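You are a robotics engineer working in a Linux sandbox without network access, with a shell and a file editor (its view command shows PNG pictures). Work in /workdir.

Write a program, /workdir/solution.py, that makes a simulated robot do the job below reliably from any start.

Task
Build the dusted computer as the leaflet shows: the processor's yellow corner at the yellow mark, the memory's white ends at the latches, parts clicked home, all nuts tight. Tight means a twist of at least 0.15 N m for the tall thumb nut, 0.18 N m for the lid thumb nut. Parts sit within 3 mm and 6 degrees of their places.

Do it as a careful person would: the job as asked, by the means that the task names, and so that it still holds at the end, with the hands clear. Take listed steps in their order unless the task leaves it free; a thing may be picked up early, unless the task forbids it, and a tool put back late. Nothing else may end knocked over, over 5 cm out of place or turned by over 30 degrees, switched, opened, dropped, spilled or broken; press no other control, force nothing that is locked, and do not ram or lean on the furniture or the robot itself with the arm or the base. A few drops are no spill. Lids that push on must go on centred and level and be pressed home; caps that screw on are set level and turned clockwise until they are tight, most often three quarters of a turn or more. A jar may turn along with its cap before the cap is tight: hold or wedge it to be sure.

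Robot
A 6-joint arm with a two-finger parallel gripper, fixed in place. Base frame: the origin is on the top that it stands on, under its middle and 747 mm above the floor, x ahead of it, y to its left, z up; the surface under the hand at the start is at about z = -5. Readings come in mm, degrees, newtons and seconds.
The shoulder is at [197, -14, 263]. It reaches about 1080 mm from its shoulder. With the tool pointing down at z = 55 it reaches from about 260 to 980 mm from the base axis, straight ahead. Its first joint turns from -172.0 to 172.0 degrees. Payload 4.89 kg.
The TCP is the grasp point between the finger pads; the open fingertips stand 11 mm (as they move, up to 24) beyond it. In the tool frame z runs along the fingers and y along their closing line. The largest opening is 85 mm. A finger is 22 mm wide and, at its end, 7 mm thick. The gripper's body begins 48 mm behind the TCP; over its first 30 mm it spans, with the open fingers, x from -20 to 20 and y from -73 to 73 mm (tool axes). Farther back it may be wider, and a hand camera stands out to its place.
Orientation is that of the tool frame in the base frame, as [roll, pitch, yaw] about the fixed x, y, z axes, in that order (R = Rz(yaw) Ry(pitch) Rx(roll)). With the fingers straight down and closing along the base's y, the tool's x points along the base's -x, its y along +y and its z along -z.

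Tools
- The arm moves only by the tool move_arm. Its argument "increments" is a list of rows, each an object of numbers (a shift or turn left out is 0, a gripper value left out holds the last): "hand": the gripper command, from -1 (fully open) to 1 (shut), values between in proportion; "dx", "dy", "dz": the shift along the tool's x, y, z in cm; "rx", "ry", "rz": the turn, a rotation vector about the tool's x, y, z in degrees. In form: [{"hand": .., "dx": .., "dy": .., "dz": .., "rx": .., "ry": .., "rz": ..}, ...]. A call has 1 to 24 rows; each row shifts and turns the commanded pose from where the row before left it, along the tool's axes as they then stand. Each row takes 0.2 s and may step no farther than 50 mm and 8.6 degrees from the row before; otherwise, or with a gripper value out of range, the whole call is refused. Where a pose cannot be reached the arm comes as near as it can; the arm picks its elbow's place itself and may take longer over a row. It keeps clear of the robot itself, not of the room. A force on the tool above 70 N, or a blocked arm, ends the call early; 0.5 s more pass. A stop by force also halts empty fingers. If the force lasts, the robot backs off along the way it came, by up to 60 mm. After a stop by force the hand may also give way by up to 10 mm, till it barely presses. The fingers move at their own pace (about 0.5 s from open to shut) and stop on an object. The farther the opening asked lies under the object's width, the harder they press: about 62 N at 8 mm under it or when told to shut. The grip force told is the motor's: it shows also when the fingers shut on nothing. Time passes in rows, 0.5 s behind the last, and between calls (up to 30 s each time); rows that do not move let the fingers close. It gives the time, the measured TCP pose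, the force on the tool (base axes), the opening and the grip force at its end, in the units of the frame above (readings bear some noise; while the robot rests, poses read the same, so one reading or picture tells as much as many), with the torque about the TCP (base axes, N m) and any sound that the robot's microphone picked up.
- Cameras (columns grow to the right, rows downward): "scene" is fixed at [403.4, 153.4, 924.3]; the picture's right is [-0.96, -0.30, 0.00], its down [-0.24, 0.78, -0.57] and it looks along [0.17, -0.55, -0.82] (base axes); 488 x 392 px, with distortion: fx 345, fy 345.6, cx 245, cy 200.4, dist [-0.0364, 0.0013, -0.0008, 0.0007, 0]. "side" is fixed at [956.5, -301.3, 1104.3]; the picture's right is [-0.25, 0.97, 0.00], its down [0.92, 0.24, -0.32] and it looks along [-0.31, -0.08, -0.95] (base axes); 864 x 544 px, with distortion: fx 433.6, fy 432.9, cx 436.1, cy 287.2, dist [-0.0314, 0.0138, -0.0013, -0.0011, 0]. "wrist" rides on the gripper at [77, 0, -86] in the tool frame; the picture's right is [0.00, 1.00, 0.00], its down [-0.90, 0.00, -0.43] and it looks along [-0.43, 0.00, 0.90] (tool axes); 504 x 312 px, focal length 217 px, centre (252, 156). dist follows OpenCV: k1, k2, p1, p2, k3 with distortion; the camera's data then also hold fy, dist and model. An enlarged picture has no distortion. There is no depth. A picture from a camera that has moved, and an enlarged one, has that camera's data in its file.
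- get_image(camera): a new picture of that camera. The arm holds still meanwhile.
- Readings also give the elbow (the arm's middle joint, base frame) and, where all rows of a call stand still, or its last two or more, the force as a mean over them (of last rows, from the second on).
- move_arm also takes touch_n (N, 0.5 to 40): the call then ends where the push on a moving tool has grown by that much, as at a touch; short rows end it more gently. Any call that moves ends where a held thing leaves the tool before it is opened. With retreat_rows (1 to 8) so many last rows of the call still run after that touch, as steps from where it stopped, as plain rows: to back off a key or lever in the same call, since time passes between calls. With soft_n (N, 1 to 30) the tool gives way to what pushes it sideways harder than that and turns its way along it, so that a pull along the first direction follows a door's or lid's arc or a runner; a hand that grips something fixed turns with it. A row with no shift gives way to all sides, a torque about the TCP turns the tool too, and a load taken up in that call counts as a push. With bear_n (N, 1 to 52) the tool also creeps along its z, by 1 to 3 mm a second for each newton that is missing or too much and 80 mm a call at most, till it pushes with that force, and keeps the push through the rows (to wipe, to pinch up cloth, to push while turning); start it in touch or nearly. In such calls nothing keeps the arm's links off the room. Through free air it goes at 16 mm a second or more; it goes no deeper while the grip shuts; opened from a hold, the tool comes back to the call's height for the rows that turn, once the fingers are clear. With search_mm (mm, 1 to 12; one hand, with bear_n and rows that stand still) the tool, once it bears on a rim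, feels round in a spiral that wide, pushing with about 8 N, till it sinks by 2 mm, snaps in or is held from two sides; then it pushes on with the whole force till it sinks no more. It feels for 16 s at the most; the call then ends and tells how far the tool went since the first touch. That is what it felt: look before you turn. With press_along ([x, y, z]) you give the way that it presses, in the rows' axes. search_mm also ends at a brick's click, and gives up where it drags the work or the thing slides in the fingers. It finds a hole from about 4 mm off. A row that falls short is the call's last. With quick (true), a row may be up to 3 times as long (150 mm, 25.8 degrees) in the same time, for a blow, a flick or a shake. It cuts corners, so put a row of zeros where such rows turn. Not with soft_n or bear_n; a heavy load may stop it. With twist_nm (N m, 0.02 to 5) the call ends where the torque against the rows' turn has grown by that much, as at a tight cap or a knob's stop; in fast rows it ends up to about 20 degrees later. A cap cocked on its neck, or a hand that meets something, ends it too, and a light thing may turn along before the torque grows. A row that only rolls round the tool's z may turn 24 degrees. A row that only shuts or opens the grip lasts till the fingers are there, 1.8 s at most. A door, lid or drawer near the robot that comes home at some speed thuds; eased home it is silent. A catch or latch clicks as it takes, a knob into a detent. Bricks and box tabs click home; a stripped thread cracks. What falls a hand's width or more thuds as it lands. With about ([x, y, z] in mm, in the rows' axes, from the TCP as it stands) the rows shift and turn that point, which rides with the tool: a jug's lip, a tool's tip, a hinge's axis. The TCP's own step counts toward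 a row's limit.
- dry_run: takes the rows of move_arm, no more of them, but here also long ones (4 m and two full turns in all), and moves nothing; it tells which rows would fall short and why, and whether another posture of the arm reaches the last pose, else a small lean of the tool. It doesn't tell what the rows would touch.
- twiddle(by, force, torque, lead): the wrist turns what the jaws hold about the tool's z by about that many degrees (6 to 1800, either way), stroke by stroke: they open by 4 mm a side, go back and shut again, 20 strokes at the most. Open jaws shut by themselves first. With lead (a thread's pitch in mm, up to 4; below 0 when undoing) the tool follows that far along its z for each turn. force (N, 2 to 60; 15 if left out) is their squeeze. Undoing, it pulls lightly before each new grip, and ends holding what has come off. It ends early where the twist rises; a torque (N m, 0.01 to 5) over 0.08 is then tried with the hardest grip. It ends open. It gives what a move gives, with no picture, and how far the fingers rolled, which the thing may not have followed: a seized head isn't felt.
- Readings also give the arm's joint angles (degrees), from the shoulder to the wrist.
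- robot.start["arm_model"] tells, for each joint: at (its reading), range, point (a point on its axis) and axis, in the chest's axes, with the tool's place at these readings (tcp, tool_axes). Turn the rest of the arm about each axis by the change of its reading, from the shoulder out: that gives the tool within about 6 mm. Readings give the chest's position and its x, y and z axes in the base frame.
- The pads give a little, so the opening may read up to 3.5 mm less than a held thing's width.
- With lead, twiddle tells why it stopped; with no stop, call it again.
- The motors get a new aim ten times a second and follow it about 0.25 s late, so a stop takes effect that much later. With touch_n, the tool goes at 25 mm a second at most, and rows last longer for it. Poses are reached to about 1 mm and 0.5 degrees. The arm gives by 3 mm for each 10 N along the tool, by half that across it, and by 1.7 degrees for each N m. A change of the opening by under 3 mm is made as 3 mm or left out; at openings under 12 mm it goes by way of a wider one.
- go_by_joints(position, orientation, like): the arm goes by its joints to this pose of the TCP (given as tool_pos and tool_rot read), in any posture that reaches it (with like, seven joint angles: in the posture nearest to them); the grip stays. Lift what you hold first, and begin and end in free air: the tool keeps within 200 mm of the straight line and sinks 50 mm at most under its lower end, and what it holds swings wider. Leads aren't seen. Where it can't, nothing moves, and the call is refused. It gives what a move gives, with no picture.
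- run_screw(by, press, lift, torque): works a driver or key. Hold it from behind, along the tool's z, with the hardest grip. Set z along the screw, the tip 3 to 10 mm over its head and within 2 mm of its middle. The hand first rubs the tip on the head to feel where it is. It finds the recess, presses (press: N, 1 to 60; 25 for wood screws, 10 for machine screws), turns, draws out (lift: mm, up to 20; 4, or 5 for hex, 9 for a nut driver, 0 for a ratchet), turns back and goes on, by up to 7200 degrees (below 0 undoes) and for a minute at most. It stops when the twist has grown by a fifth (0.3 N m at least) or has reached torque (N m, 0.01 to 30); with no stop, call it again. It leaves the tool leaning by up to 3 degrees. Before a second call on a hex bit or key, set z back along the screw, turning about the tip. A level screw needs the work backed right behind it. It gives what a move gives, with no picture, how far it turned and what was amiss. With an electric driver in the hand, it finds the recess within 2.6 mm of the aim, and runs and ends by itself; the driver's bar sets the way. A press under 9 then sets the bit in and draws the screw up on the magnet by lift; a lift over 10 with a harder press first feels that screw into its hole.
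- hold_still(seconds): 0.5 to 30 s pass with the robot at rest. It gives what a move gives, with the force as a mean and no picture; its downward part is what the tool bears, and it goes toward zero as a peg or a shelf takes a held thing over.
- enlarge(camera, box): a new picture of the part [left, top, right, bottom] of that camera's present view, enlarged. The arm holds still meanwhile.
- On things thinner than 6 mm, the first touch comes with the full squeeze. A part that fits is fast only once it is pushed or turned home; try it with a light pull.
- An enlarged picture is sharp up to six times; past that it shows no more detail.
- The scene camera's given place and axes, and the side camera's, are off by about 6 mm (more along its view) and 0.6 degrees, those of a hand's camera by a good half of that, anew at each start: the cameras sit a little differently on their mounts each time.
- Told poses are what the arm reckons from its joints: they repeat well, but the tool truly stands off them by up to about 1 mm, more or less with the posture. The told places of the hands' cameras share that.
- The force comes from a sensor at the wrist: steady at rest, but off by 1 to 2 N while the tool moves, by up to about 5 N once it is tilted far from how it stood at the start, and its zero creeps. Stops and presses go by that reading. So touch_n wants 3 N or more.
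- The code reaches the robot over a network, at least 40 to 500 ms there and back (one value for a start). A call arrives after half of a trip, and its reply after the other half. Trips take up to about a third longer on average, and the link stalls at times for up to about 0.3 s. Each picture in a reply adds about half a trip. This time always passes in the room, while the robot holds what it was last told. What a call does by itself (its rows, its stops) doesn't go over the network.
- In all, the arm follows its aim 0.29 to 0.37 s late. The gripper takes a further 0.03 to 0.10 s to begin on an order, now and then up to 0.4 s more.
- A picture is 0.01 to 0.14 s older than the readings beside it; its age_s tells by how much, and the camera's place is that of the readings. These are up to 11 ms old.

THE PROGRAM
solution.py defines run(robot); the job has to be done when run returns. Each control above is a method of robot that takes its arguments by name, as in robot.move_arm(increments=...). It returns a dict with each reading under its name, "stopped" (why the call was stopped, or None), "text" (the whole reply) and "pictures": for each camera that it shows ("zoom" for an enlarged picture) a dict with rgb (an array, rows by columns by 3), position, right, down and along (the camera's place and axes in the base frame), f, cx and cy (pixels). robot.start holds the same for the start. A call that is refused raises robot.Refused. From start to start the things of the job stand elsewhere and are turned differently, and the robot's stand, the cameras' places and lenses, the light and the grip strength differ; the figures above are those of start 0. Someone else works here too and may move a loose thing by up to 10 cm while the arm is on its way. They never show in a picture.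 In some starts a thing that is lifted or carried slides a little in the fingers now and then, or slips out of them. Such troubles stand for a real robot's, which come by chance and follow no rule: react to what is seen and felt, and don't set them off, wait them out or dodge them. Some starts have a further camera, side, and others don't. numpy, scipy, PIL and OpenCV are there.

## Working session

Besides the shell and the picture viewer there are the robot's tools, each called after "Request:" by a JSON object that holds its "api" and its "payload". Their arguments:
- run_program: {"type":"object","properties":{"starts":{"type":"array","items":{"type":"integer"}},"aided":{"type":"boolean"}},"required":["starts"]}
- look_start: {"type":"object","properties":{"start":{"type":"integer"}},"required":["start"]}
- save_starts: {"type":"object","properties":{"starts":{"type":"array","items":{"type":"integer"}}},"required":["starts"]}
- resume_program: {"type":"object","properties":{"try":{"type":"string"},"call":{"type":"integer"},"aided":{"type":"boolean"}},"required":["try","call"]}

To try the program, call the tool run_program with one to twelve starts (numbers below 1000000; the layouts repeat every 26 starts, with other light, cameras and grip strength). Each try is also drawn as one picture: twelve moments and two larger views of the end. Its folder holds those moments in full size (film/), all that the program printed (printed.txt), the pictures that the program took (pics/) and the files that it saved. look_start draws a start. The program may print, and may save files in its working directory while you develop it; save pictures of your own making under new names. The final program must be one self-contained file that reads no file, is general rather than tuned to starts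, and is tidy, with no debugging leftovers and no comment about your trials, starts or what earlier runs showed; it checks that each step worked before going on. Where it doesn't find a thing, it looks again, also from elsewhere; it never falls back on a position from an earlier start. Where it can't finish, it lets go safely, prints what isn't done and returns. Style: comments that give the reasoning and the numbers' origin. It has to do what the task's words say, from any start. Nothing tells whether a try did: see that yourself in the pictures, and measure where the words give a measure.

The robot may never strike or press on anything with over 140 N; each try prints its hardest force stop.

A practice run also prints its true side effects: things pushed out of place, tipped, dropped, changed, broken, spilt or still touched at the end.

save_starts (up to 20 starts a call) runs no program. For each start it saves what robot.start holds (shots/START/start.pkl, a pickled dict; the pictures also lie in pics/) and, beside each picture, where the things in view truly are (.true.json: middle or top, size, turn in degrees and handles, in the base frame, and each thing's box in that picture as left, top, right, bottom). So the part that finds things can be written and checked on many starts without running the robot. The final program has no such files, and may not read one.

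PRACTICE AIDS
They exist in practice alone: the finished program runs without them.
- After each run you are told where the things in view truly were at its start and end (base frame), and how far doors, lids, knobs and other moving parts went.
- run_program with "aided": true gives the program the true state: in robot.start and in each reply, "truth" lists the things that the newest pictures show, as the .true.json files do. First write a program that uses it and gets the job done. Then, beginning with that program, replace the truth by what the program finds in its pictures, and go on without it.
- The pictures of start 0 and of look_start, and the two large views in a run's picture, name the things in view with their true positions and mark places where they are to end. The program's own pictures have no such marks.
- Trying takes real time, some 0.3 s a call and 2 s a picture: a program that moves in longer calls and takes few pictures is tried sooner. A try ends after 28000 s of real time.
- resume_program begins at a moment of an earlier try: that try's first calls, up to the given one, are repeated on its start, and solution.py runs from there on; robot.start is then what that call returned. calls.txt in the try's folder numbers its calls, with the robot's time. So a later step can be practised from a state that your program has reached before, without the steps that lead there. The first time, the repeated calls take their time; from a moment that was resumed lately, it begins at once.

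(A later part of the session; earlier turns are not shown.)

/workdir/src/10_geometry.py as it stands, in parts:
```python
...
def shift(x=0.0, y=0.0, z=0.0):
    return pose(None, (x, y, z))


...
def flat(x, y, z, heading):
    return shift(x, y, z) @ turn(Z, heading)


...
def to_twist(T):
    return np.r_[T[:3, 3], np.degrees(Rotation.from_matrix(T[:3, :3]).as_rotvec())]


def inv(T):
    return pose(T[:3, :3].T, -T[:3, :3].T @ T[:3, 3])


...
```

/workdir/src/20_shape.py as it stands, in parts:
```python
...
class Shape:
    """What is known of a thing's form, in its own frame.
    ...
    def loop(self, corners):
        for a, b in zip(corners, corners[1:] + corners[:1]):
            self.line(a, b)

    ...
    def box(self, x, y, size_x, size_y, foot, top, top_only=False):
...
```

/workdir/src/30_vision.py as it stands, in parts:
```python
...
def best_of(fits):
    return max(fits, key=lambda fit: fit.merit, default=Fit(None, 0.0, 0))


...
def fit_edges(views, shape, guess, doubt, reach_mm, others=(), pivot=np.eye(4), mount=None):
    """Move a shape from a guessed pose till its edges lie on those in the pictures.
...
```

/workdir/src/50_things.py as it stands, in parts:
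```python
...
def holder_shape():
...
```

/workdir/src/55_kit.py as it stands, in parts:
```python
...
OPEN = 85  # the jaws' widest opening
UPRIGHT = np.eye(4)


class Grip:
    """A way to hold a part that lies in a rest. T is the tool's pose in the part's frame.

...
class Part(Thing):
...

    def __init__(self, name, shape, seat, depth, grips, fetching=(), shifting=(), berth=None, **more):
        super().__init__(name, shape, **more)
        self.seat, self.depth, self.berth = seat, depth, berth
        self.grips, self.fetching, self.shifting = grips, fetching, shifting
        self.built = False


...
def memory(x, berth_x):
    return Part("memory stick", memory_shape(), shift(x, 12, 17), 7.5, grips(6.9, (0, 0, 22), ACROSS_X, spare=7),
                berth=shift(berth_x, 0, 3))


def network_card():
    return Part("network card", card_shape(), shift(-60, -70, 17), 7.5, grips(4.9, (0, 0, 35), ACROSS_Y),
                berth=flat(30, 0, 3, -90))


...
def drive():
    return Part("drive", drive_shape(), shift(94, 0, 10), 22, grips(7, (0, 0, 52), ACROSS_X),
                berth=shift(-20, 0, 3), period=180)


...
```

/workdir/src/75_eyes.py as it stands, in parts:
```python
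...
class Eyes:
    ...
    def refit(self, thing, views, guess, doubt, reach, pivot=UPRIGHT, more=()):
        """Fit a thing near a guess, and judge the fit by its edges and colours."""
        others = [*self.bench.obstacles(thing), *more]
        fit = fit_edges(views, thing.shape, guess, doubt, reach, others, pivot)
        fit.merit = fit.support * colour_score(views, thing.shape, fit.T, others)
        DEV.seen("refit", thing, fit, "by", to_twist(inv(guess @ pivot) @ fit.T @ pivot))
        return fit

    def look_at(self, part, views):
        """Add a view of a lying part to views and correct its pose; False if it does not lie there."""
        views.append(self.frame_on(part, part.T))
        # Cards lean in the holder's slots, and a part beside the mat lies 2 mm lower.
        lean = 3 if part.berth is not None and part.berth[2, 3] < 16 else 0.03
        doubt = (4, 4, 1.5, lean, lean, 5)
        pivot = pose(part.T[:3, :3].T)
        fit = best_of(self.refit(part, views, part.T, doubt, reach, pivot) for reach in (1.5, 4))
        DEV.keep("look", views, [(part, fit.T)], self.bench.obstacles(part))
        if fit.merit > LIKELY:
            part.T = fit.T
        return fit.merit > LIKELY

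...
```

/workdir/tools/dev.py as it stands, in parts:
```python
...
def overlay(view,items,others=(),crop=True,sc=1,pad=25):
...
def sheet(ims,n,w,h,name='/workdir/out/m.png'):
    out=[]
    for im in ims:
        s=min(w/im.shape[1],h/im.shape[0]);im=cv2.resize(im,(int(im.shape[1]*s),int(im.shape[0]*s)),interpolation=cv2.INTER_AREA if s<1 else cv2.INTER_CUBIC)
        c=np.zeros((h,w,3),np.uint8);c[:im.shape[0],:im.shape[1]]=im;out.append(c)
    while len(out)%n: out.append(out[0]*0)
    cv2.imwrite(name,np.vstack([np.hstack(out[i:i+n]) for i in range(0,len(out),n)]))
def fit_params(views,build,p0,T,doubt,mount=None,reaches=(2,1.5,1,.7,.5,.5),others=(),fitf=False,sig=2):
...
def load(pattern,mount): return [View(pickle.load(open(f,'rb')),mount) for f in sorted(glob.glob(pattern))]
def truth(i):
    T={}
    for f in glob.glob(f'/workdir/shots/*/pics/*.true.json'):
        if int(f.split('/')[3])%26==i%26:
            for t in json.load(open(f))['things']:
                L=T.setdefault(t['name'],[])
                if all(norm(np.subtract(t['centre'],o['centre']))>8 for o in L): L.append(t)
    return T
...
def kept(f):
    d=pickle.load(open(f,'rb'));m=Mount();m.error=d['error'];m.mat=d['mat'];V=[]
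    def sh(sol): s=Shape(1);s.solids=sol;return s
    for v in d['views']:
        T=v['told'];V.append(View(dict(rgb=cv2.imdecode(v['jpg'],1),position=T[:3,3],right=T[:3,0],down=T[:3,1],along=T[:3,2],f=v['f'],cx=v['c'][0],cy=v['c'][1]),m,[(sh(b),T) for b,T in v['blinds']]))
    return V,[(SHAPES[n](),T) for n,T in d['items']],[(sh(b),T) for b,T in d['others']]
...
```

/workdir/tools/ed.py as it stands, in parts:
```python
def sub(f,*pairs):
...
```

```bash
cd /workdir && cat src/30_vision.py tools/devtail.py tools/lg tools/build.py tools/ed.py
```

```text
# ------------------------------------------------------------------ vision

def camera_pose(picture):
    axes = np.array([picture["right"], picture["down"], picture["along"]], float).T
    return pose(Rotation.from_matrix(axes).as_matrix(), picture["position"])


def sample(image, pixels):
    """Bilinear samples at an array of pixel positions (pixel centres lie at halves)."""
    flat_pixels = (pixels.reshape(-1, 2) - 0.5).astype(np.float32)
    padded = np.zeros((-(-max(len(flat_pixels), 1) // 1024) * 1024, 2), np.float32)
    padded[:len(flat_pixels)] = flat_pixels
    values = cv2.remap(image, padded.reshape(-1, 1024, 2), None, cv2.INTER_LINEAR, borderMode=cv2.BORDER_REPLICATE)
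    return values.reshape(len(padded), -1)[:len(flat_pixels)].reshape(pixels.shape[:-1] + image.shape[2:])


class Mount:
    """How a camera truly sits against how it is told to, and the mat's colour in its pictures."""

    def __init__(self):
        self.error = np.eye(4)
        self.mat = None


class View:
    """A picture with its camera. Blinds are (shape, pose) pairs that stand in its way."""

    def __init__(self, picture, mount, blinds=()):
        self.rgb = np.asarray(picture["rgb"])
        self.told, self.mount, self.blinds = camera_pose(picture), mount, list(blinds)
        self.focal, self.centre = picture["f"], np.array([picture["cx"], picture["cy"]])
        self.size = np.array(self.rgb.shape[1::-1])
        self.mat = np.log(np.float32(np.median(self.rgb, (0, 1)) if mount.mat is None else mount.mat) + 4)
        # The root evens out contrast between dark and bright things; the
        # scaling evens out the exposure.
        bright = max(np.percentile(self.rgb, 90), 30)
        self.tones = cv2.GaussianBlur(np.sqrt(self.rgb / bright).astype(np.float32), (0, 0), 0.7)

    @property
    def camera(self):
        return self.told @ self.mount.error

    @cached_property
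    def hues(self):
        """For each pixel the logarithms of red / green, blue / green and brightness / the mat's,
        and how much that brightness varies within a few millimetres."""
        logs = np.log(cv2.GaussianBlur(self.rgb.astype(np.float32), (0, 0), 0.8) + 4)
        bright = logs.mean(2) - self.mat.mean()
        width = 2 * self.focal / max(self.told[2, 3], 100)
        ripple = cv2.GaussianBlur(abs(bright - cv2.GaussianBlur(bright, (0, 0), width / 2)), (0, 0), 1.5 * width)
        return np.dstack([logs[..., 0] - logs[..., 1], logs[..., 2] - logs[..., 1], bright, ripple])

    def likeness(self, colour, points=None):
        """How like a colour the picture is, at points or all over, from 0 to 1; "not ..." is the reverse."""
        if colour.startswith("not "):
            return 1 - self.likeness(colour[4:], points)
        hues = self.hues if points is None else sample(self.hues, self.project(points))
        if colour == "striped":
            return np.clip(hues[..., 3] / 0.08 - 0.4, 0, 1)
        if colour == "mat":
            beyond = (hues[..., :3] - (self.mat[[0, 2, 1]] - self.mat[1])) ** 2 / MAT_RANGE ** 2
        else:
            low, high = np.float32(COLOURS[colour]).T
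            beyond = (hues[..., :3] - np.clip(hues[..., :3], low, high)) / HUE_BLUR
        return np.exp(-np.einsum("...k,...k", beyond, beyond))

    def project(self, points, T=None, camera=None):
        to_camera = inv(self.camera if camera is None else camera)
        local = apply(to_camera if T is None else to_camera @ T, points)
        return self.centre + self.focal * local[..., :2] / np.maximum(local[..., 2:], 1)

    def inside(self, pixels, margin=2):
        return ((pixels > margin) & (pixels < self.size - margin)).all(-1)

    def on_plane(self, pixels, height):
        """Where the sight lines through pixels meet a level plane."""
        slopes = (np.asarray(pixels, float) - self.centre) / self.focal
        rays = np.concatenate([slopes, np.ones_like(slopes[..., :1])], -1) @ self.camera[:3, :3].T
        eye = self.camera[:3, 3]
        return eye + rays * (height - eye[2]) / np.minimum(rays[..., 2:], -1e-3)

    def scale(self, point):
        """Pixels for each millimetre at a point."""
        return self.focal / max(apply(inv(self.camera), point)[2], 1)

    def sees(self, points, shape, T, others=()):
        """Which of a shape's points are in the picture with nothing before them."""
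        eye = self.camera[:3, 3]
        seen = self.inside(self.project(points, T))
        seen[seen] = ~shape.hides(points[seen], apply(inv(T), eye))
        for other, place in [*self.blinds, *others]:
            seen[seen] = ~other.hides(apply(inv(place) @ T, points[seen]), apply(inv(place), eye), 0.3)
        return seen

    def outline(self, shape, T, others=()):
        """A shape's visible edge points (own frame), their pixels and their normals in the picture."""
        points, tangents = shape.outline(apply(inv(T), self.camera[:3, 3]))
        seen = self.sees(points, shape, T, others)
        points, tangents = points[seen], tangents[seen]
        pixels = self.project(points, T)
        along = self.project(points + 0.1 * tangents, T) - pixels
        # An edge that points at the eye shrinks to a dot and has no direction.
        keep = norm(along) > 0.025 * self.scale(T[:3, 3])
        along = along[keep] / norm(along[keep])[:, None]
        return points[keep], pixels[keep], along[:, ::-1] * (1, -1)

    def edges_near(self, pixels, normals, reach):
        """The offset along each normal to the likeliest edge, and that edge's contrast."""
        steps = np.arange(-int(reach) - 2, int(reach) + 3)
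        tangents = normals[:, ::-1] * (-1, 1)
        across = pixels[:, None] + steps[:, None] * normals[:, None]
        profile = sum(sample(self.tones, across + k * tangents[:, None]) for k in (-3, -1.5, 0, 1.5, 3)) / 5
        slope = norm(profile[:, 2:] - profile[:, :-2])
        left, middle, right = slope[:, :-2], slope[:, 1:-1], slope[:, 2:]
        peaks = (middle >= left) & (middle > right)
        # Nearness counts as well as contrast, or a bold neighbour would win over the true edge.
        merit = peaks * np.sqrt(np.maximum(middle - FAINT_EDGE / 2, 0)) * np.exp(-(steps[2:-2] / reach) ** 2)
        best = np.arange(len(pixels)), merit.argmax(1)
        bend = np.minimum(left[best] - 2 * middle[best] + right[best], -1e-6)
        offset = steps[2:-2][best[1]] + np.clip(0.5 * (left[best] - right[best]) / bend, -0.5, 0.5)
        return offset, middle[best] * (merit[best] > 0)


FAINT_EDGE = 0.035  # contrast in tones over two pixels; the grain reaches about half of it


class Fit:
    """A fitted pose, with the share of its edge points that have an edge close by."""

    def __init__(self, T, support, count):
        self.T, self.support, self.count, self.merit = T, support, count, 0.0


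def best_of(fits):
    return max(fits, key=lambda fit: fit.merit, default=Fit(None, 0.0, 0))


def match_edges(views, shape, T, reach_mm, others):
    matches = []
    for view in views:
        points, pixels, normals = view.outline(shape, T, others)
        if len(points):
            scale = view.scale(apply(T, points.mean(0)))
            reach = max(2.0, reach_mm * scale)
            offset, contrast = view.edges_near(pixels, normals, reach)
            weight = np.clip(contrast / FAINT_EDGE - 0.7, 0, 2) / 2
            matches.append((view, points, normals, pixels + offset[:, None] * normals, weight, reach, scale))
    return matches


def fit_edges(views, shape, guess, doubt, reach_mm, others=(), pivot=np.eye(4), mount=None):
    """Move a shape from a guessed pose till its edges lie on those in the pictures.

    doubt gives how far the guess may be off (three shifts, three turns) in the
    frame pivot, which is fixed to the shape; it holds what a picture cannot
    tell. With mount, the camera's mounting error is fitted along with it.
    """
    doubt = np.r_[doubt, MOUNT_DOUBT] if mount else np.asarray(doubt, float)
    x = np.r_[np.zeros(6), to_twist(mount.error)] if mount else np.zeros(6)

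    def placed(x):
        return guess @ pivot @ from_twist(x[:6]) @ inv(pivot)

    def misses(x):
        T = placed(x)
        return np.concatenate([
            ((view.project(points, T, view.told @ from_twist(x[6:]) if mount else None) - found) * normals).sum(1)
            for view, points, normals, found, *_ in matches])

    reaches = [reach_mm]
    while reaches[-1] > 0.4:
        reaches.append(0.7 * reaches[-1])
    for reach in reaches + reaches[-1:]:
        matches = match_edges(views, shape, placed(x), reach, others)
        if sum(len(match[1]) for match in matches) < 12:
            return Fit(guess, 0.0, 0)
        weight, width, scale = (np.concatenate([np.broadcast_to(m[k], len(m[1])) for m in matches]) for k in (4, 5, 6))
        miss = misses(x)
        slopes = np.array([(misses(x + step) - miss) / 0.01 for step in 0.01 * np.eye(len(x))]).T
        for _ in range(4):
            # Neighbouring points share their errors, so each counts as a third of the window.
            trust = weight / (1 + (miss / (0.35 * width)) ** 2) ** 2 / (0.35 * width) ** 2
            step = -np.linalg.solve(slopes.T @ (trust[:, None] * slopes) + np.diag(doubt ** -2.0),
                                    slopes.T @ (trust * miss) + x / doubt ** 2)
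            x, miss = x + step, miss + slopes @ step
        if mount:
            mount.error = from_twist(x[6:])
    close = (abs(miss) < np.maximum(1.0, 0.3 * scale)) & (weight > 0.15)
    return Fit(placed(x), close.mean(), len(close))


MOUNT_DOUBT = (4, 4, 5, 0.4, 0.4, 0.4)  # a hand camera is off by a good 3 mm and 0.3 degrees


# The ranges of View.hues that each colour covers under changing light.
COLOURS = {
    "blue": ((-1.6, -0.22), (0.38, 1.2), (-1.4, 0.3)),
    "dark": ((-0.18, 0.04), (-0.02, 0.2), (-3.0, -0.5)),
    "gold": ((-0.02, 0.28), (-2.5, -0.6), (-1.0, 0.8)),
    "green": ((-1.3, -0.42), (-0.4, 0.0), (-1.3, 0.0)),
    "grey": ((-0.14, 0.04), (-0.02, 0.16), (-0.9, 1.5)),
    "orange": ((0.25, 0.8), (-1.8, -0.33), (-0.7, 0.5)),
    "pale": ((-0.14, 0.04), (-0.05, 0.13), (0.05, 2.0)),
    "red": ((0.45, 1.8), (-0.6, 0.3), (-1.3, 0.2)),
}
HUE_BLUR = np.float32([0.1, 0.13, 0.25])
MAT_RANGE = np.float32([0.09, 0.09, 0.55])


def colour_score(views, shape, T, others=()):
    """How well a shape's visible spots have their colours: the geometric mean over its colours."""
    scores = []
    for colour, points in shape.spots.items():
        # Spots inside a thing stand for its whole body, which cannot hide them.
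        body = shape if shape.distance(points).min() > -1 else Shape(1)
        seen = np.concatenate([view.likeness(colour, apply(T, points[view.sees(points, body, T, others)]))
                               for view in views])
        if len(seen):
            scores.append(seen.mean())
    return np.prod(scores) ** (1 / len(scores)) if scores else 0.0


def colour_search(view, shape, rest, period, middle, radius, most):
    """The poses on a level plane, within a radius of a middle, where the spots match best.

    rest is how the thing lies on the plane, and period the turn after which it looks the same.
    """
    spots = {colour: apply(rest, points) for colour, points in shape.spots.items()}
    extent = max(norm(points[:, :2]).max() for points in spots.values())
    step = np.clip(extent / 20, 1.5, 4)
    inner, rim = int(radius / step) + 1, int(extent / step) + 2
    corner, side = middle[:2] - (inner + rim) * step, 2 * inner + 1
    lens = np.array([[view.focal, 0, view.centre[0] - 0.5], [0, view.focal, view.centre[1] - 0.5], [0, 0, 1]])
    picture = lru_cache(maxsize=None)(view.likeness)

    @lru_cache(maxsize=None)
    def from_above(colour, height):
        plane = np.array([[step, 0, corner[0]], [0, step, corner[1]], [0, 0, middle[2] + height], [0, 0, 1]])
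        return cv2.warpPerspective(picture(colour), lens @ inv(view.camera)[:3] @ plane, (side + 2 * rim,) * 2,
                                   flags=cv2.INTER_LINEAR | cv2.WARP_INVERSE_MAP)

    best, best_heading = np.zeros((2, side, side), np.float32)
    for heading in np.linspace(0, period, int(np.radians(period) * extent / step / 1.5) + 1, endpoint=False):
        score = 1
        for colour, points in spots.items():
            cells = np.rint(apply(turn(Z, heading), points) / step).astype(int)
            score = score * sum(from_above(colour, k * step)[rim + j:, rim + i:][:side, :side]
                                for i, j, k in cells) / len(cells)
        best_heading[score > best] = heading
        best = np.maximum(best, score)
    found = []
    while len(found) < most and best.max() > 0.3 ** len(spots):
        j, i = np.unravel_index(best.argmax(), best.shape)
        found.append(flat(*(corner + step * (rim + np.array([i, j]))), middle[2], best_heading[j, i]) @ rest)
        cv2.circle(best, (int(i), int(j)), int(extent / step / 4), 0, -1)
    return found


def sightings(view, shape, rest, period, middle, radius, others=(), most=8):
    """Fits of a shape in a view, each with a merit made of its colours and its edges, best first."""
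    fits, reach = [], 3 + np.ptp(shape.points) / 60
    for guess in colour_search(view, shape, rest, period, np.asarray(middle, float), radius, most):
        fit = fit_edges([view], shape, guess, (6, 6, 0.05, 0.02, 0.02, 10), reach, others, inv(rest))
        whole = len(shape.points) - shape.hides(shape.points, apply(inv(fit.T), view.camera[:3, 3])).sum()
        fit.merit = fit.support * min(1, fit.count / (0.7 * whole)) * colour_score([view], shape, fit.T, others)
        fits.append(fit)
    return sorted(fits, key=lambda fit: -fit.merit)



import pickle, time, traceback, base64, zlib
np.set_printoptions(suppress=True, precision=2, linewidth=250, legacy='1.25')
class Dev:
    NAMES={'frame':'computer frame','holder':'parts holder','tall nut':'tall thumb nut','fan':'cooling fan','drive':'solid state drive','lid':'window lid','lid nut':'lid thumb nut'}
    def __init__(s): s.f=None;s.n=0;s.k=0;s.truth={};s.t0=time.time();s.t=0;s.bench=None
    def wrap(s,robot):
        s.f=open('log.txt','w')
        class R:
            start=robot.start;Refused=robot.Refused
            def __getattr__(_,name):
                def f(**kw):
                    s.n+=1;r=getattr(robot,name)(**kw);s.take(r);return r
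                return f
        s.take(robot.start);return R()
    def take(s,r):
        D={}
        for t in r.get('truth') or []: D.setdefault(t['name'],[]).append(t)
        s.truth.update(D)
    def fmt(s,x):
        if isinstance(x,(float,np.floating)): return '%.2f'%x
        if isinstance(x,np.ndarray) and x.shape==(4,4):
            e=Rotation.from_matrix(x[:3,:3]).as_euler('xyz',degrees=True);return '<%.1f %.1f %.1f|%.1f %.1f %.1f>'%(*x[:3,3],*e)
        if isinstance(x,(list,tuple,np.ndarray)): return '['+' '.join(s.fmt(v) for v in x)+']'
        return str(x)
    def log(s,*a):
        if s.f: print('%d'%s.n,*map(s.fmt,a),file=s.f,flush=True)
    def call(s,arm,control,kw):
        r=arm.reply;o={k:v for k,v in kw.items() if k!='increments'}
        known=('time','tool_pos','tool_rot','ft_force','ft_torque','grip_width','grasp_force','joint angles','elbow','chest','joints allow','mean force')
        extra=[l for l in r['text'].split('\n') if l and not l.startswith(known)]
        b=s.bench;rel=inv(b.frame.T)@arm.tool@(b.in_hand if b.held else np.eye(4)) if b and b.frame.T is not None else arm.tool
        s.log('  .',control[:5],len(kw.get('increments',())),*['%s=%s'%(k,s.fmt(v)) for k,v in o.items()],'t%d'%r['time'],rel,'F',r['ft_force'],'w',r['grip_width'],r['grasp_force'],*extra)
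    def keep(s,name,views,items=(),others=()):
        s.k+=1
        pickle.dump(dict(views=[dict(jpg=cv2.imencode('.jpg',v.rgb,[1,96,cv2.IMWRITE_JPEG_SAMPLING_FACTOR,0x111111])[1],told=v.told,f=v.focal,c=v.centre,blinds=[(b.solids,T) for b,T in v.blinds]) for v in views],error=views[0].mount.error,mat=views[0].mount.mat,items=[(t.name,T) for t,T in items],others=[(b.solids,T) for b,T in others]),open('v%04d_%s.pkl'%(s.n,name.replace(' ','')),'wb'))
    def seen(s,what,thing,fit,*a):
        e=''
        L=s.truth.get(s.NAMES.get(thing.name,thing.name))
        if L and fit.T is not None:
            m=apply(fit.T,(0,0,L[0]['size'][2]/2));t=min(L,key=lambda t:norm(m-t['centre']));e='err '+s.fmt(m-t['centre'])
        s.log(what,thing.name,fit.T,'sup',fit.support,fit.count,'merit',fit.merit,e,*a)
    def mark(s,label,builder):
        b=builder.bench;a=b.arm
        st=dict(n=s.n,error=a.mount.error,mat=a.mount.mat,lens=a.told_lens,height=b.height,T=[t.T for t in (b.frame,b.holder,b.leaflet,*b.parts)],built=[p.built for p in b.parts],free=getattr(b,'mat',None))
        pickle.dump(st,open('state%04d.pkl'%s.n,'wb'));s.log('=====',label,'real %d'%(time.time()-s.t0))
    def restore(s,builder):
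        s.bench=b=builder.bench;a=b.arm
        if not STATE: return False
        st=pickle.loads(zlib.decompress(base64.b64decode(STATE)));s.n+=st['n']
        a.mount.error,a.mount.mat,a.told_lens,b.height,b.mat=st['error'],st['mat'],st['lens'],st['height'],st['free']
        for t,T in zip((b.frame,b.holder,b.leaflet,*b.parts),st['T']): t.T=T
        for p,x in zip(b.parts,st['built']): p.built=x
        return True
DEV=Dev()
_run=run
def run(robot):
    try: _run(DEV.wrap(robot))
    except Exception: DEV.log(traceback.format_exc());print(traceback.format_exc()[-700:])
    DEV.log('end real',time.time()-DEV.t0)
#!/bin/bash
# lg FROM N [run]: condensed log
R=${3:-$(ls -d /workdir/runs/*/ | sort | tail -1)}
sed -n "/$1/,\$p" $R/log.txt | awk '/refit/{k=$1 $2 $3 $4; if(k==last) next; last=k} /^  File|^    /{next} {print}' | sed 's/the force on the tool changed by as much as was asked; the commanded pose now lies on the row.s line, as far along as the tool got/TOUCH/; s/\(\.[0-9]\)0\b/\1/g; s/-0\.0\b/0/g; s/\b0\.0\b/0/g' | cut -c1-${W:-330} | head -$2
"build.py [final] [state.pkl] [extra.py]"
import sys,glob,re,base64,zlib
s='\n\n\n'.join(open(f).read().strip('\n') for f in sorted(glob.glob('/workdir/src/*.py')))+'\n'
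if 'final' in sys.argv:
    s=s.replace('DEV.restore(self) or ','')
    s=''.join(l for l in s.splitlines(True) if not l.lstrip().startswith('DEV.'))
    assert 'DEV' not in s
else:
    st=[a for a in sys.argv if a.endswith('.pkl')]
    for a in sys.argv[1:]:
        if a.endswith('.py'): s+='\n'+open(a).read()
    s+='\nSTATE=%r\n'%(base64.b64encode(zlib.compress(open(st[0],'rb').read())) if st else None)+open('/workdir/tools/devtail.py').read()
compile(s,'solution.py','exec');open('/workdir/solution.py','w').write(s);print(len(s.splitlines()),'lines')
def sub(f,*pairs):
    import glob
    p=glob.glob(f'/workdir/src/{f}*')[0] if f[0].isdigit() else f;s=open(p).read()
    for a,b in zip(pairs[::2],pairs[1::2]):
        if isinstance(a,tuple):
            i=s.index(a[0]);j=s.index(a[1],i+1) if a[1] else len(s);s=s[:i]+b+s[j:]
        else:
            assert a in s,a
            s=s.replace(a,b,1)
    open(p,'w').write(s)
```

```bash
cd /workdir && bash tools/lg "memory stick" 30
```

```text
464 ===== memory stick real 554
464 way 0 <0 0 46.7|180.0 0 -90.0> <18.0 12.0 17.0|0 0 0>
465   . move_ 23 t871 <218.2 26.8 118.8|179.7 -0.3 -83.7> F [0.4 0.1 0.5] w 85.2 0
466   . move_ 1 t873 <218.0 26.7 118.6|179.8 -0.3 -83.6> F [0.4 -0.2 0.5] w 85.2 0.1
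469 refit memory stick <453.3 -286.3 3.6|-3.7 1.2 132.6> sup 0.84 257 merit 0.61 err [1.27 2.26 5.55] by [2.26 1.65 5.58 1.59 -3.52 -0.29]
470   . move_ 1 t876 <218.0 26.7 118.5|179.8 -0.3 -83.7> F [0.3 0.1 0.1] w 13.6 0.1
471   . move_ 4 touch_n=6 t878 <219.1 19.4 81.4|179.8 -0.3 -83.6> F [-0.3 -0.1 0.4] w 13.6 0.2
474 refit memory stick <454.7 -283.3 8.4|-5.8 -0.8 132.9> sup 0.76 772 merit 0.7 err [2.59 4.32 10.35] by [0.27 0.22 0.65 0.19 -0.3 0.03]
475   . move_ 3 t882 <219.1 19.4 82.4|-179.5 0 -83.7> F [0.6 -0.1 -0.1] w 13.6 0
476   . move_ 3 t883 <219.0 19.4 82.5|-179.9 0.1 -83.7> F [0 0.1 0.3] w 13.6 0.2
477   . move_ 6 touch_n=5 t886 <219.3 19.2 60.0|-179.9 0.1 -83.7> F [0.2 0.1 0.3] w 13.6 0
481   . move_ 1 t888 <219.0 19.1 60.9|180.0 0.1 -83.7> F [0 0.3 2.6] w 0 49.3
484 refit memory stick <457.1 -281.3 10.1|-3.7 -0.1 133.0> sup 0.62 150 merit 0.59 err [5.33 6.89 12.07] by [1.48 0.46 -1.35 0 3.75 -0.06]
485   . move_ 5 t892 <219.7 16.0 39.2|-3.8 -0.1 6.3> F [0.5 0.1 -0.5] w 0 49.5
485 Traceback (most recent call last):
<run_path>.Trouble: lost

485 end real 568.78
```

```bash
cd /workdir && cd $(bash tools/l) && ls v04[6-9]* && cd /workdir && python3 tools/v.py 2 760 470 $(ls $(bash tools/l)/v0474* $(bash tools/l)/v048* | xargs -n1 basename); cat tools/v.py
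```

```text
v0464_built.pkl
v0469_look.pkl
v0474_look.pkl
v0480_before.pkl
v0484_gripped.pkl
"v.py ncols w h [raw] files: overlays of kept views"
exec(open('/workdir/tools/dev.py').read())
ims=[];raw='raw' in sys.argv
for f in sys.argv[4:]:
    if f=='raw': continue
    V,items,others=kept(f)
    for v in V[-1:] if items else V:
        sc=min(int(sys.argv[2])/v.size[0],int(sys.argv[3])/v.size[1])
        im=v.rgb[...,::-1];im=(255*np.clip(im/max(60,np.percentile(im,99.5)),0,1)**.8).astype(np.uint8)
        im=cv2.resize(im,None,fx=sc,fy=sc,interpolation=cv2.INTER_AREA if sc<1 else cv2.INTER_CUBIC)
        for k,(s,T) in enumerate([] if raw else items):
            for x,y in v.outline(s,T,others+items[:k]+items[k+1:])[1]*sc-.5: cv2.circle(im,(int(x*16),int(y*16)),10,((255,0,255),(0,255,255),(255,255,0))[k%3],-1,cv2.LINE_AA,4)
        cv2.putText(im,f.split('start')[-1][:-4],(4,14),0,0.45,(0,255,255),1);ims.append(im)
sheet(ims,*map(int,sys.argv[1:4]))Traceback (most recent call last):
  File "/workdir/tools/v.py", line 6, in <module>
    V,items,others=kept(f)
                   ~~~~^^^
  File "<string>", line 89, in kept
FileNotFoundError: [Errno 2] No such file or directory: 'v0474_look.pkl'
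```

View /workdir/out/m.png

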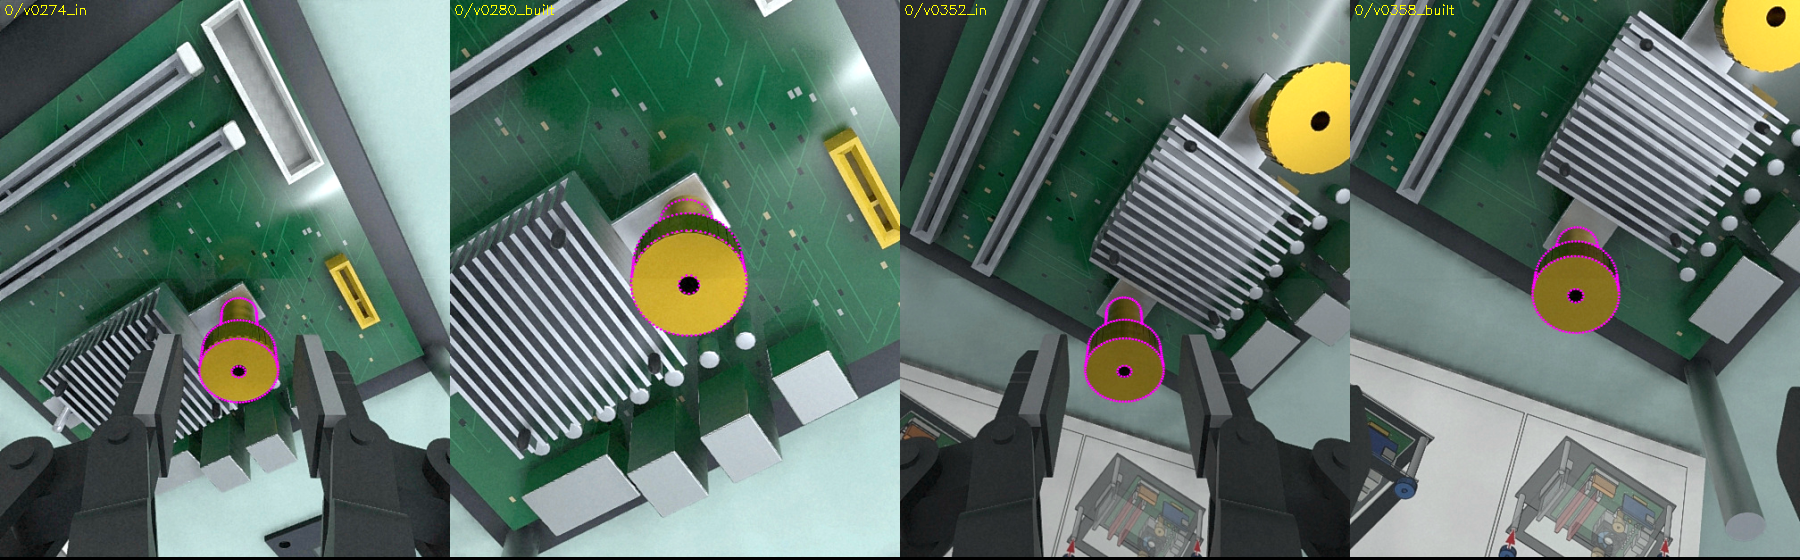

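```bash
cd /workdir && python3 - <<'E'
exec(open('tools/ed.py').read())
sub('tools/v.py',"for f in sys.argv[4:]:\n    if f=='raw': continue\n","import glob,os\nR=os.environ.get('R') or sorted(glob.glob('/workdir/runs/*/'))[-1]\nfiles=[g for f in sys.argv[4:] if f!='raw' for g in ([f] if os.path.exists(f) else sorted(glob.glob(R+'/v*'+f+'*')))]\nfor f in files:\n")
E
python3 tools/v.py 4 450 560 0469 0474 0480 0484; cat tools/dev.py
```

```text
import pickle,sys,glob,cv2,numpy as np,json,time,itertools
from scipy.spatial.transform import Rotation
np.set_printoptions(suppress=True,precision=2,linewidth=170)
for f in sorted(glob.glob('/workdir/src/*.py')): exec(compile(open(f).read(),f,'exec'))
def overlay(view,items,others=(),crop=True,sc=1,pad=25):
    im=view.rgb[...,::-1];im=(255*np.clip(im/max(60,np.percentile(im,99.5)),0,1)**.8).astype(np.uint8)
    im=cv2.resize(im,None,fx=sc,fy=sc,interpolation=cv2.INTER_CUBIC);A=[]
    for shape,T in items:
        _,px,_=view.outline(shape,T,others);A.append(px*sc)
        for u,v in px*sc-.5: cv2.circle(im,(int(u*16),int(v*16)),12,(255,0,255),-1,cv2.LINE_AA,4)
    A=np.vstack(A)
    if crop and len(A):
        lo=np.maximum(A.min(0)-pad,0).astype(int);hi=(A.max(0)+pad).astype(int);im=im[lo[1]:hi[1],lo[0]:hi[0]]
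    return im
def sheet(ims,n,w,h,name='/workdir/out/m.png'):
    out=[]
    for im in ims:
        s=min(w/im.shape[1],h/im.shape[0]);im=cv2.resize(im,(int(im.shape[1]*s),int(im.shape[0]*s)),interpolation=cv2.INTER_AREA if s<1 else cv2.INTER_CUBIC)
        c=np.zeros((h,w,3),np.uint8);c[:im.shape[0],:im.shape[1]]=im;out.append(c)
    while len(out)%n: out.append(out[0]*0)
    cv2.imwrite(name,np.vstack([np.hstack(out[i:i+n]) for i in range(0,len(out),n)]))
def fit_params(views,build,p0,T,doubt,mount=None,reaches=(2,1.5,1,.7,.5,.5),others=(),fitf=False,sig=2):
    "fit pose + shape parameters (+ mount). build(**params)->Shape"
    keys=list(p0);n=len(keys);f0=[v.focal for v in views]
    x=np.r_[np.zeros(6),to_twist(mount.error) if mount else np.zeros(6),0,[p0[k] for k in keys]].astype(float);x0=x.copy();x0[6:12]=0
    D=np.r_[doubt,MOUNT_DOUBT,1 if fitf else 1e-4,np.full(n,sig)]
    counts=[];orig=Shape._shares
    def mk(x,record=False):
        it=iter(counts)
        def sh(self,l,least):
            if record: r=orig(self,l,least);counts.append(r);return r
            return next(it)
        if record: counts.clear()
        Shape._shares=sh
        try:
            s=build(**dict(zip(keys,x[13:])));P=T@from_twist(x[:6])
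            if mount: mount.error=from_twist(x[6:12])
            for v,f in zip(views,f0): v.focal=f*(1+x[12]/100)
            return s,P,[s.outline(apply(inv(P),v.camera[:3,3]))[0] for v in views]
        finally: Shape._shares=orig
    for reach in reaches:
        s,P,allp=mk(x,True);M=[]
        for k,v in enumerate(views):
            for m in match_edges([v],s,P,reach,others):
                from scipy.spatial import cKDTree
                M.append((k,cKDTree(allp[k]).query(m[1])[1],m))
        def res(x):
            s,P,allp=mk(x);return np.concatenate([((views[k].project(allp[k][i],P)-m[3])*m[2]).sum(1) for k,i,m in M])
        r=res(x);J=np.array([(res(x+d)-r)/.01 for d in .01*np.eye(len(x))]).T
        w=np.concatenate([m[4] for k,i,m in M]);wd=np.concatenate([np.full(len(i),m[5]) for k,i,m in M])
        for _ in range(5):
            t=w/(1+(r/(.35*wd))**2)**2/(.35*wd)**2
            st=-np.linalg.solve(J.T@(t[:,None]*J)+np.diag(D**-2.),J.T@(t*r)+(x-x0)/D**2);x=x+st;r=r+J@st
    s,P,_=mk(x,True)
    print('pose',to_twist(P),'yaw %.2f'%bearing(P[:3,0]),'up',P[:3,2].round(4)*57.3,'support %.2f'%np.mean((abs(r)<1)&(w>.15)),'med %.2f'%np.median(abs(r)),*(('mount',x[6:12],'f',x[12]) if mount else ()))
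    print(', '.join(f'{k}={v:.2f}' for k,v in zip(keys,x[13:])))
    return s,P
def load(pattern,mount): return [View(pickle.load(open(f,'rb')),mount) for f in sorted(glob.glob(pattern))]
def truth(i):
    T={}
    for f in glob.glob(f'/workdir/shots/*/pics/*.true.json'):
        if int(f.split('/')[3])%26==i%26:
            for t in json.load(open(f))['things']:
                L=T.setdefault(t['name'],[])
                if all(norm(np.subtract(t['centre'],o['centre']))>8 for o in L): L.append(t)
    return T
def start(i): return pickle.load(open(f'/workdir/shots/{i}/start.pkl','rb'))

def stitched(i,k,verbose=False):
    P=[[pickle.load(open(f'/workdir/runs/008_start{i}/s{k}_{r}{c}.pkl','rb')) for c in range(3)] for r in range(2)]
    I=[[p['rgb'].astype(np.float32)+.5 for p in row] for row in P];A=[np.ones(6)];b=[np.zeros(3)]
    for r in range(2):
        for c in range(3):
            for r2,c2 in ((r,c+1),(r+1,c)):
                if r2<2 and c2<3:
                    u,v=(I[r][c][:,-1],I[r2][c2][:,0]) if r2==r else (I[r][c][-1],I[r2][c2][0])
                    a=np.zeros(6);a[r*3+c]=1;a[r2*3+c2]=-1;A.append(a);b.append(np.median(np.log(v/u),0))
    g=np.exp(np.linalg.lstsq(np.array(A),np.array(b),rcond=None)[0])
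    if verbose: print(i,k,g.T.round(2).tolist())
    p=dict(P[0][0]);p['rgb']=np.clip(np.vstack([np.hstack([I[r][c]*g[r*3+c] for c in range(3)]) for r in range(2)]),0,255).astype(np.uint8)
    p['truth']=[t for row in P for q in row for t in q['truth']]
    return p
def true_pose(t):
    n=t['name'];c=t['centre'];T=flat(*c,t['yaw'])
    if n=='tall thumb nut' and t['tilt']>45: return T@turn(Y,-78)@shift(z=-18.5)
    if n=='power module' and t['tilt']>45: return T@turn(X,90)@shift(z=-18)
    return T@shift(z=-t['size'][2]/2)
def kept(f):
    d=pickle.load(open(f,'rb'));m=Mount();m.error=d['error'];m.mat=d['mat'];V=[]
    def sh(sol): s=Shape(1);s.solids=sol;return s
    for v in d['views']:
        T=v['told'];V.append(View(dict(rgb=cv2.imdecode(v['jpg'],1),position=T[:3,3],right=T[:3,0],down=T[:3,1],along=T[:3,2],f=v['f'],cx=v['c'][0],cy=v['c'][1]),m,[(sh(b),T) for b,T in v['blinds']]))
    return V,[(SHAPES[n](),T) for n,T in d['items']],[(sh(b),T) for b,T in d['others']]
SHAPES={'frame':frame_shape,'holder':holder_shape,'leaflet':leaflet_shape,'processor':processor_shape,'heat sink':sink_shape,'tall nut':tall_nut_shape,'fan':fan_shape,'memory stick':memory_shape,'network card':card_shape,'power module':power_shape,'drive':drive_shape,'lid':lid_shape,'lid nut':lid_nut_shape}
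```

View /workdir/out/m.png

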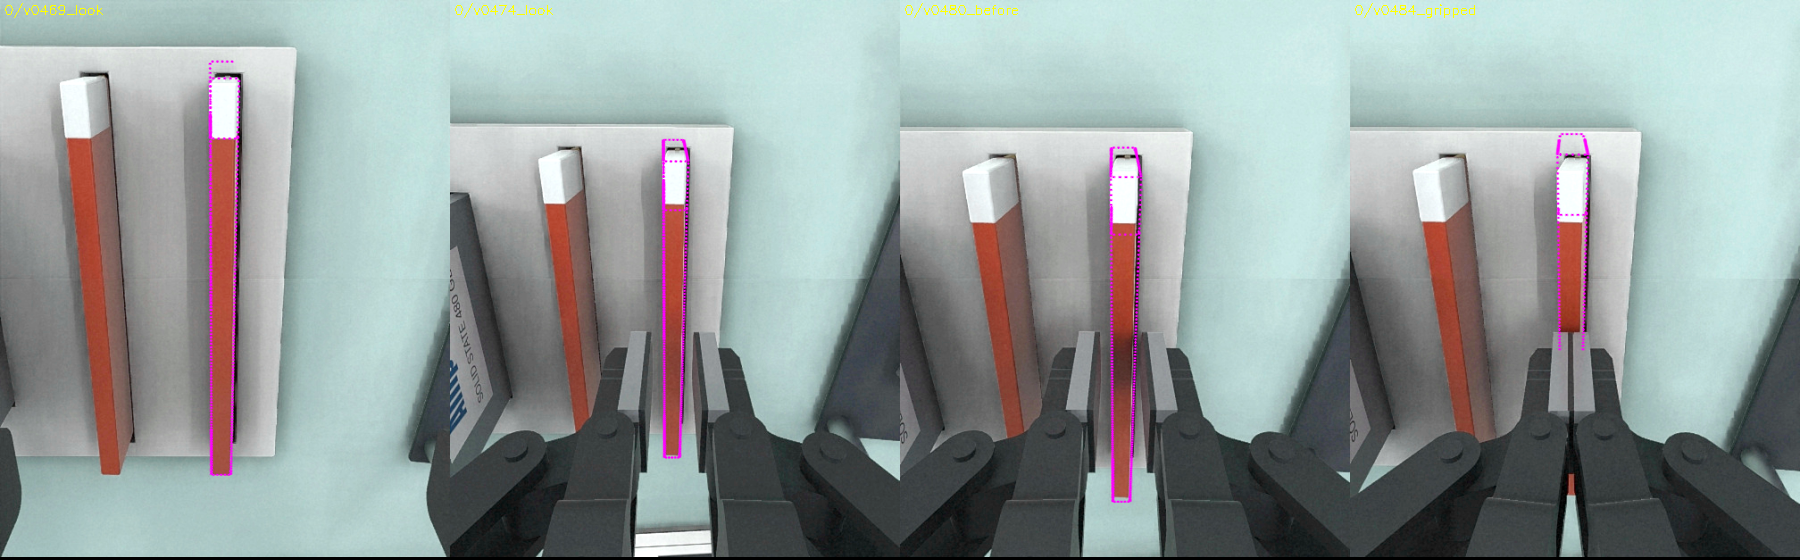

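```bash
cd /workdir && cat > /tmp/a.py <<'E'
exec(open('/workdir/tools/dev.py').read())
R='runs/013_start0/'
st=pickle.load(open(R+'state0464.pkl','rb'))
V=kept(R+'v0474_look.pkl')[0]+kept(R+'v0480_before.pkl')[0]
H=st['T'][1];print(to_twist(H),st['height'])
hs=holder_shape()
f=fit_edges(V,hs,H,(4,4,1,.02,.02,2),4);print(to_twist(f.T),f.support,f.count);H=f.T
def b(L=132.6,w=6.9,top=33.8,e=-52):
    s=Shape(1.2);s.box(0,0,w,L,5,top);s.loop([(-w/2,e,5),(-w/2,e,top),(w/2,e,top),(w/2,e,5)]);return s
items=[]
for x in(-104,-64):
    s,P=fit_params(V,b,dict(L=132.6,w=6.9,top=33.8,e=-52),H@shift(x,0,3),(2,2,.01,.01,3,1),others=[(hs,H)],reaches=(3,3,2,2,1.5,1,.7,.5,.5))
    print(to_twist(inv(H)@P));items.append((s,P))
for t in truth(0)['memory stick']+truth(0)['network card']+truth(0)['solid state drive']+truth(0)['parts holder']: print(t['name'],t['centre'],t['size'],t['tilt'])
sheet([overlay(v,items,[(hs,H)],sc=1.5) for v in V],3,600,800)
E
python3 /tmp/a.py
```

```text
[ 380.27 -211.73   -4.98    0.02   -0.01  132.89] -5.027682325239401
[ 380.42 -211.91   -4.27    0.02    0.    132.93] 0.8176638176638177 351
pose [ 449.48 -287.89   -1.29    1.69   -0.73  132.97] yaw 132.98 up [ 1.   -1.06 57.28] support 0.89 med 0.31
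L=134.61, w=7.54, top=31.20, e=-52.63
[-102.67    1.2     3.      0.     -1.44    0.04]
pose [ 423.82 -259.36   -1.28   -2.21    0.97  132.89] yaw 132.91 up [-1.29  1.4  57.27] support 0.86 med 0.14
L=133.26, w=6.90, top=32.51, e=-52.27
[-64.3    0.55   3.     0.     1.93  -0.03]
memory stick [451.0, -289.0, 15.0] [7.0, 133.0, 34.0] 3
memory stick [424.0, -259.0, 15.0] [7.0, 133.0, 34.0] 3
network card [359.0, -190.0, 23.0] [70.0, 12.0, 50.0] 3
solid state drive [394.0, -227.0, 33.0] [7.0, 100.0, 70.0] 0
parts holder [380.0, -213.0, 8.0] [250.0, 150.0, 25.0] 0
```

View /workdir/out/m.png

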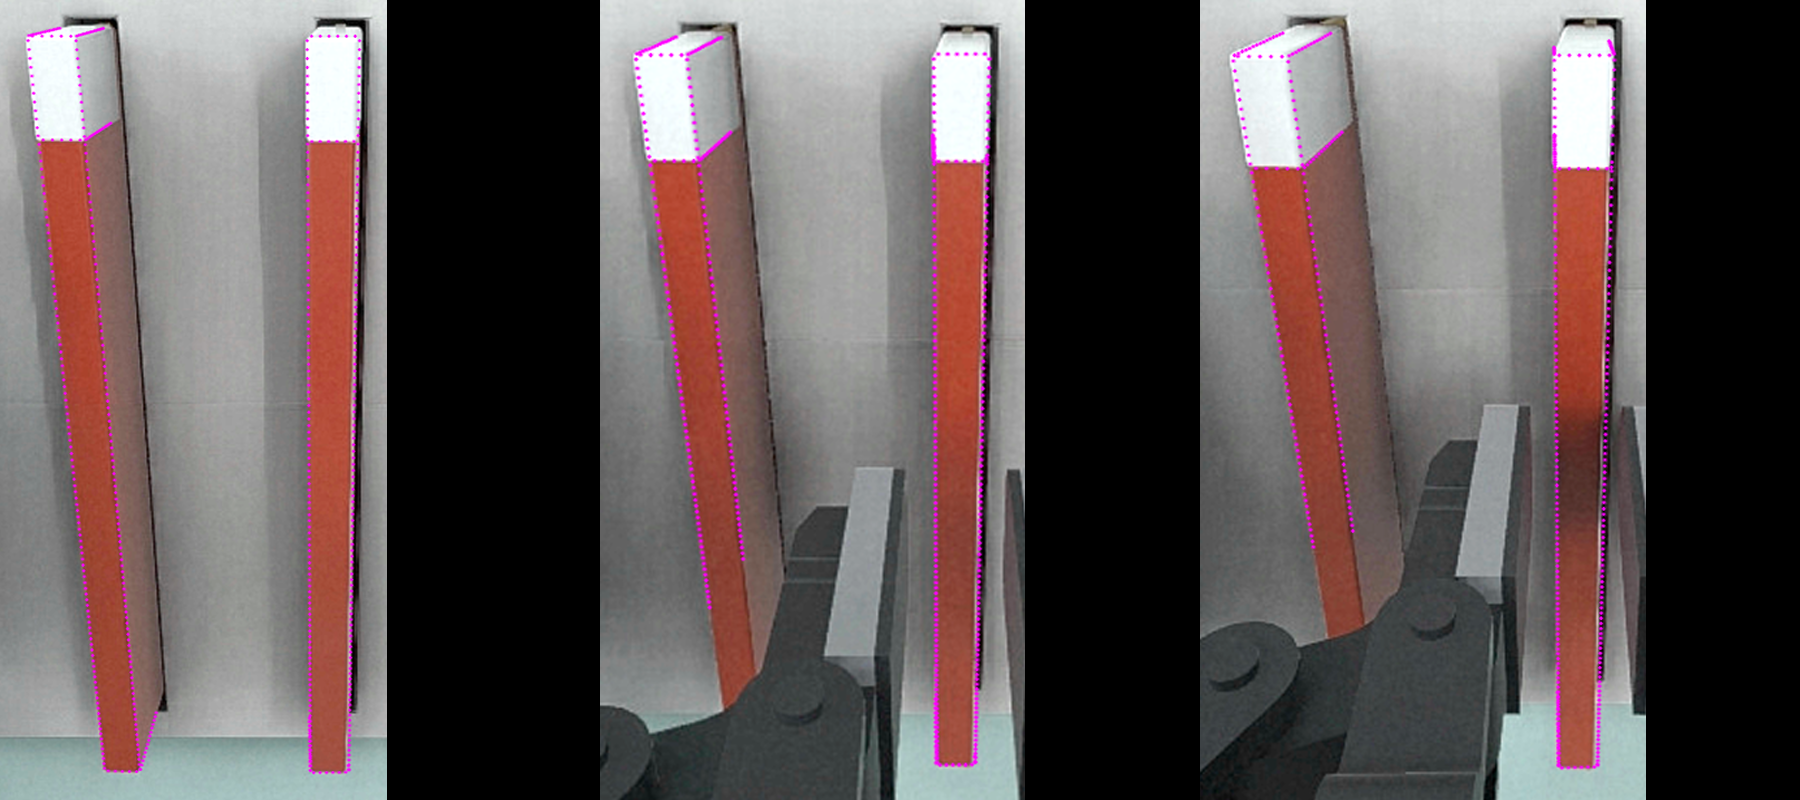

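```bash
cd /workdir && python3 - <<'E'
exec(open('tools/ed.py').read())
sub('75',('        # Cards lean in the','        fit = best_of(self.refit(part, views'),'''        doubt, pivot = part.play, inv(part.rest)
''')
sub('55','berth=None, **more):','berth=None, play=ON_THE_MAT, **more):','self.seat, self.depth, self.berth = seat, depth, berth','self.seat, self.depth, self.berth, self.play = seat, depth, berth, play',
'UPRIGHT = np.eye(4)\n','''UPRIGHT = np.eye(4)
# How far a lying part may be from where it is thought to be: along and about its x, y and z.
ON_THE_MAT = (4, 4, 1.5, 0.03, 0.03, 5)  # or beside it, 2 mm lower
LEANING_IN_X, LEANING_IN_Y = (3, 3, 0.05, 0.02, 2, 2), (3, 3, 0.05, 2, 0.02, 2)  # in the holder's wide slots
''','berth=shift(berth_x, 0, 3))','berth=shift(berth_x, 0, 3), play=LEANING_IN_X)','berth=flat(30, 0, 3, -90))','berth=flat(30, 0, 3, -90), play=LEANING_IN_Y)','berth=shift(-20, 0, 3), period','berth=shift(-20, 0, 3), play=LEANING_IN_X, period')
E
python3 tools/build.py runs/013_start0/state0464.pkl
```

```text
1600 lines
```

Request:
{"api": "resume_program", "payload": {"try": "013_start0", "call": 464, "aided": true}}

```text
start 0: the program ran to its end; ended at 876 s after 7 calls; force stops 0; side effects: none; picture: runs/014_start0/film.png
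truly, at the start (base frame, mm): computer frame middle [602.0, -449.0, 47.0], turned 127.0 degrees; processor middle [290.0, -174.0, 22.0], turned 133.0 degrees; heat sink middle [782.0, -345.0, 10.0], turned -52.0 degrees; window lid middle [843.0, -692.0, 9.0], turned 127.0 degrees; tall thumb nut middle [547.0, -182.0, 6.0], turned -175.0 degrees; tall thumb nut middle [598.0, -137.0, 6.0], turned 117.0 degrees; cooling fan middle [913.0, -514.0, 2.0], turned -162.0 degrees; memory stick middle [451.0, -289.0, 15.0], turned 133.0 degrees; memory stick middle [424.0, -259.0, 15.0], turned 133.0 degrees; network card middle [359.0, -190.0, 23.0], turned 43.0 degrees; power module middle [522.0, -114.0, 1.0], turned 109.0 degrees; solid state drive middle [394.0, -227.0, 33.0], turned 133.0 degrees; lid thumb nut middle [500.0, -36.0, 3.0], turned 118.0 degrees; lid thumb nut middle [450.0, -83.0, 3.0], turned -10.0 degrees; leaflet middle [374.0, -582.0, 128.0], turned 138.0 degrees; parts holder middle [380.0, -213.0, 8.0], turned 133.0 degrees
truly, at the end (base frame, mm): computer frame middle [601.0, -448.0, 47.0], turned 127.0 degrees; heat sink middle [611.0, -490.0, 36.0], turned -54.0 degrees; window lid middle [843.0, -692.0, 9.0], turned 127.0 degrees; tall thumb nut middle [576.0, -517.0, 43.0], turned -111.0 degrees; tall thumb nut middle [646.0, -464.0, 42.0], turned -129.0 degrees; cooling fan middle [612.0, -490.0, 52.0], turned 127.0 degrees; memory stick middle [451.0, -289.0, 15.0], turned 133.0 degrees; memory stick middle [424.0, -259.0, 15.0], turned 133.0 degrees; network card middle [359.0, -190.0, 23.0], turned 43.0 degrees; power module middle [522.0, -114.0, 1.0], turned 109.0 degrees; solid state drive middle [394.0, -227.0, 33.0],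 turned 133.0 degrees; lid thumb nut middle [500.0, -36.0, 3.0], turned 118.0 degrees; lid thumb nut middle [450.0, -83.0, 3.0], turned -10.0 degrees; parts holder middle [380.0, -213.0, 8.0], turned 133.0 degrees; leaflet middle [374.0, -582.0, 128.0], turned 138.0 degrees
Traceback (most recent call last):
  File "solution.py", line 1598, in run
    try: _run(DEV.wrap(robot))
         ~~~~^^^^^^^^^^^^^^^^^
  File "solution.py", line 1538, in run
    Builder(robot).work()
    ~~~~~~~~~~~~~~~~~~~^^
  File "solution.py", line 1534, in work
    self.build(part)
    ~~~~~~~~~~^^^^^^
  File "solution.py", line 1521, in build
    self.grasp(part, grip)
    ~~~~~~~~~~^^^^^^^^^^^^
  File "solution.py", line 1419, in grasp
    raise Trouble("not there")
<run_path>.Trouble: not there
```

```bash
cd /workdir && bash tools/lg "memory stick" 45
```

```text
466 ===== memory stick real 466
466 way 0 <0 0 46.7|180.0 0 -90.0> <18.0 12.0 17.0|0 0 0>
467   . move_ 23 t873 <217.2 25.3 120.7|-179.9 0 -83.6> F [0.6 -0.3 0.1] w 85.2 0
468   . move_ 1 t874 <217.3 25.0 120.6|-179.9 0 -83.5> F [0.4 -0.1 0.2] w 85.2 0
471 refit memory stick <451.8 -288.7 -2.0|0 1.9 132.4> sup 0.65 254 merit 0.46 err [0.44 0.69 0.01] by [-1.1 -0.02 0 0 1.88 -0.51]
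471 Traceback (most recent call last):
<run_path>.Trouble: not there

471 end real 470.18
```

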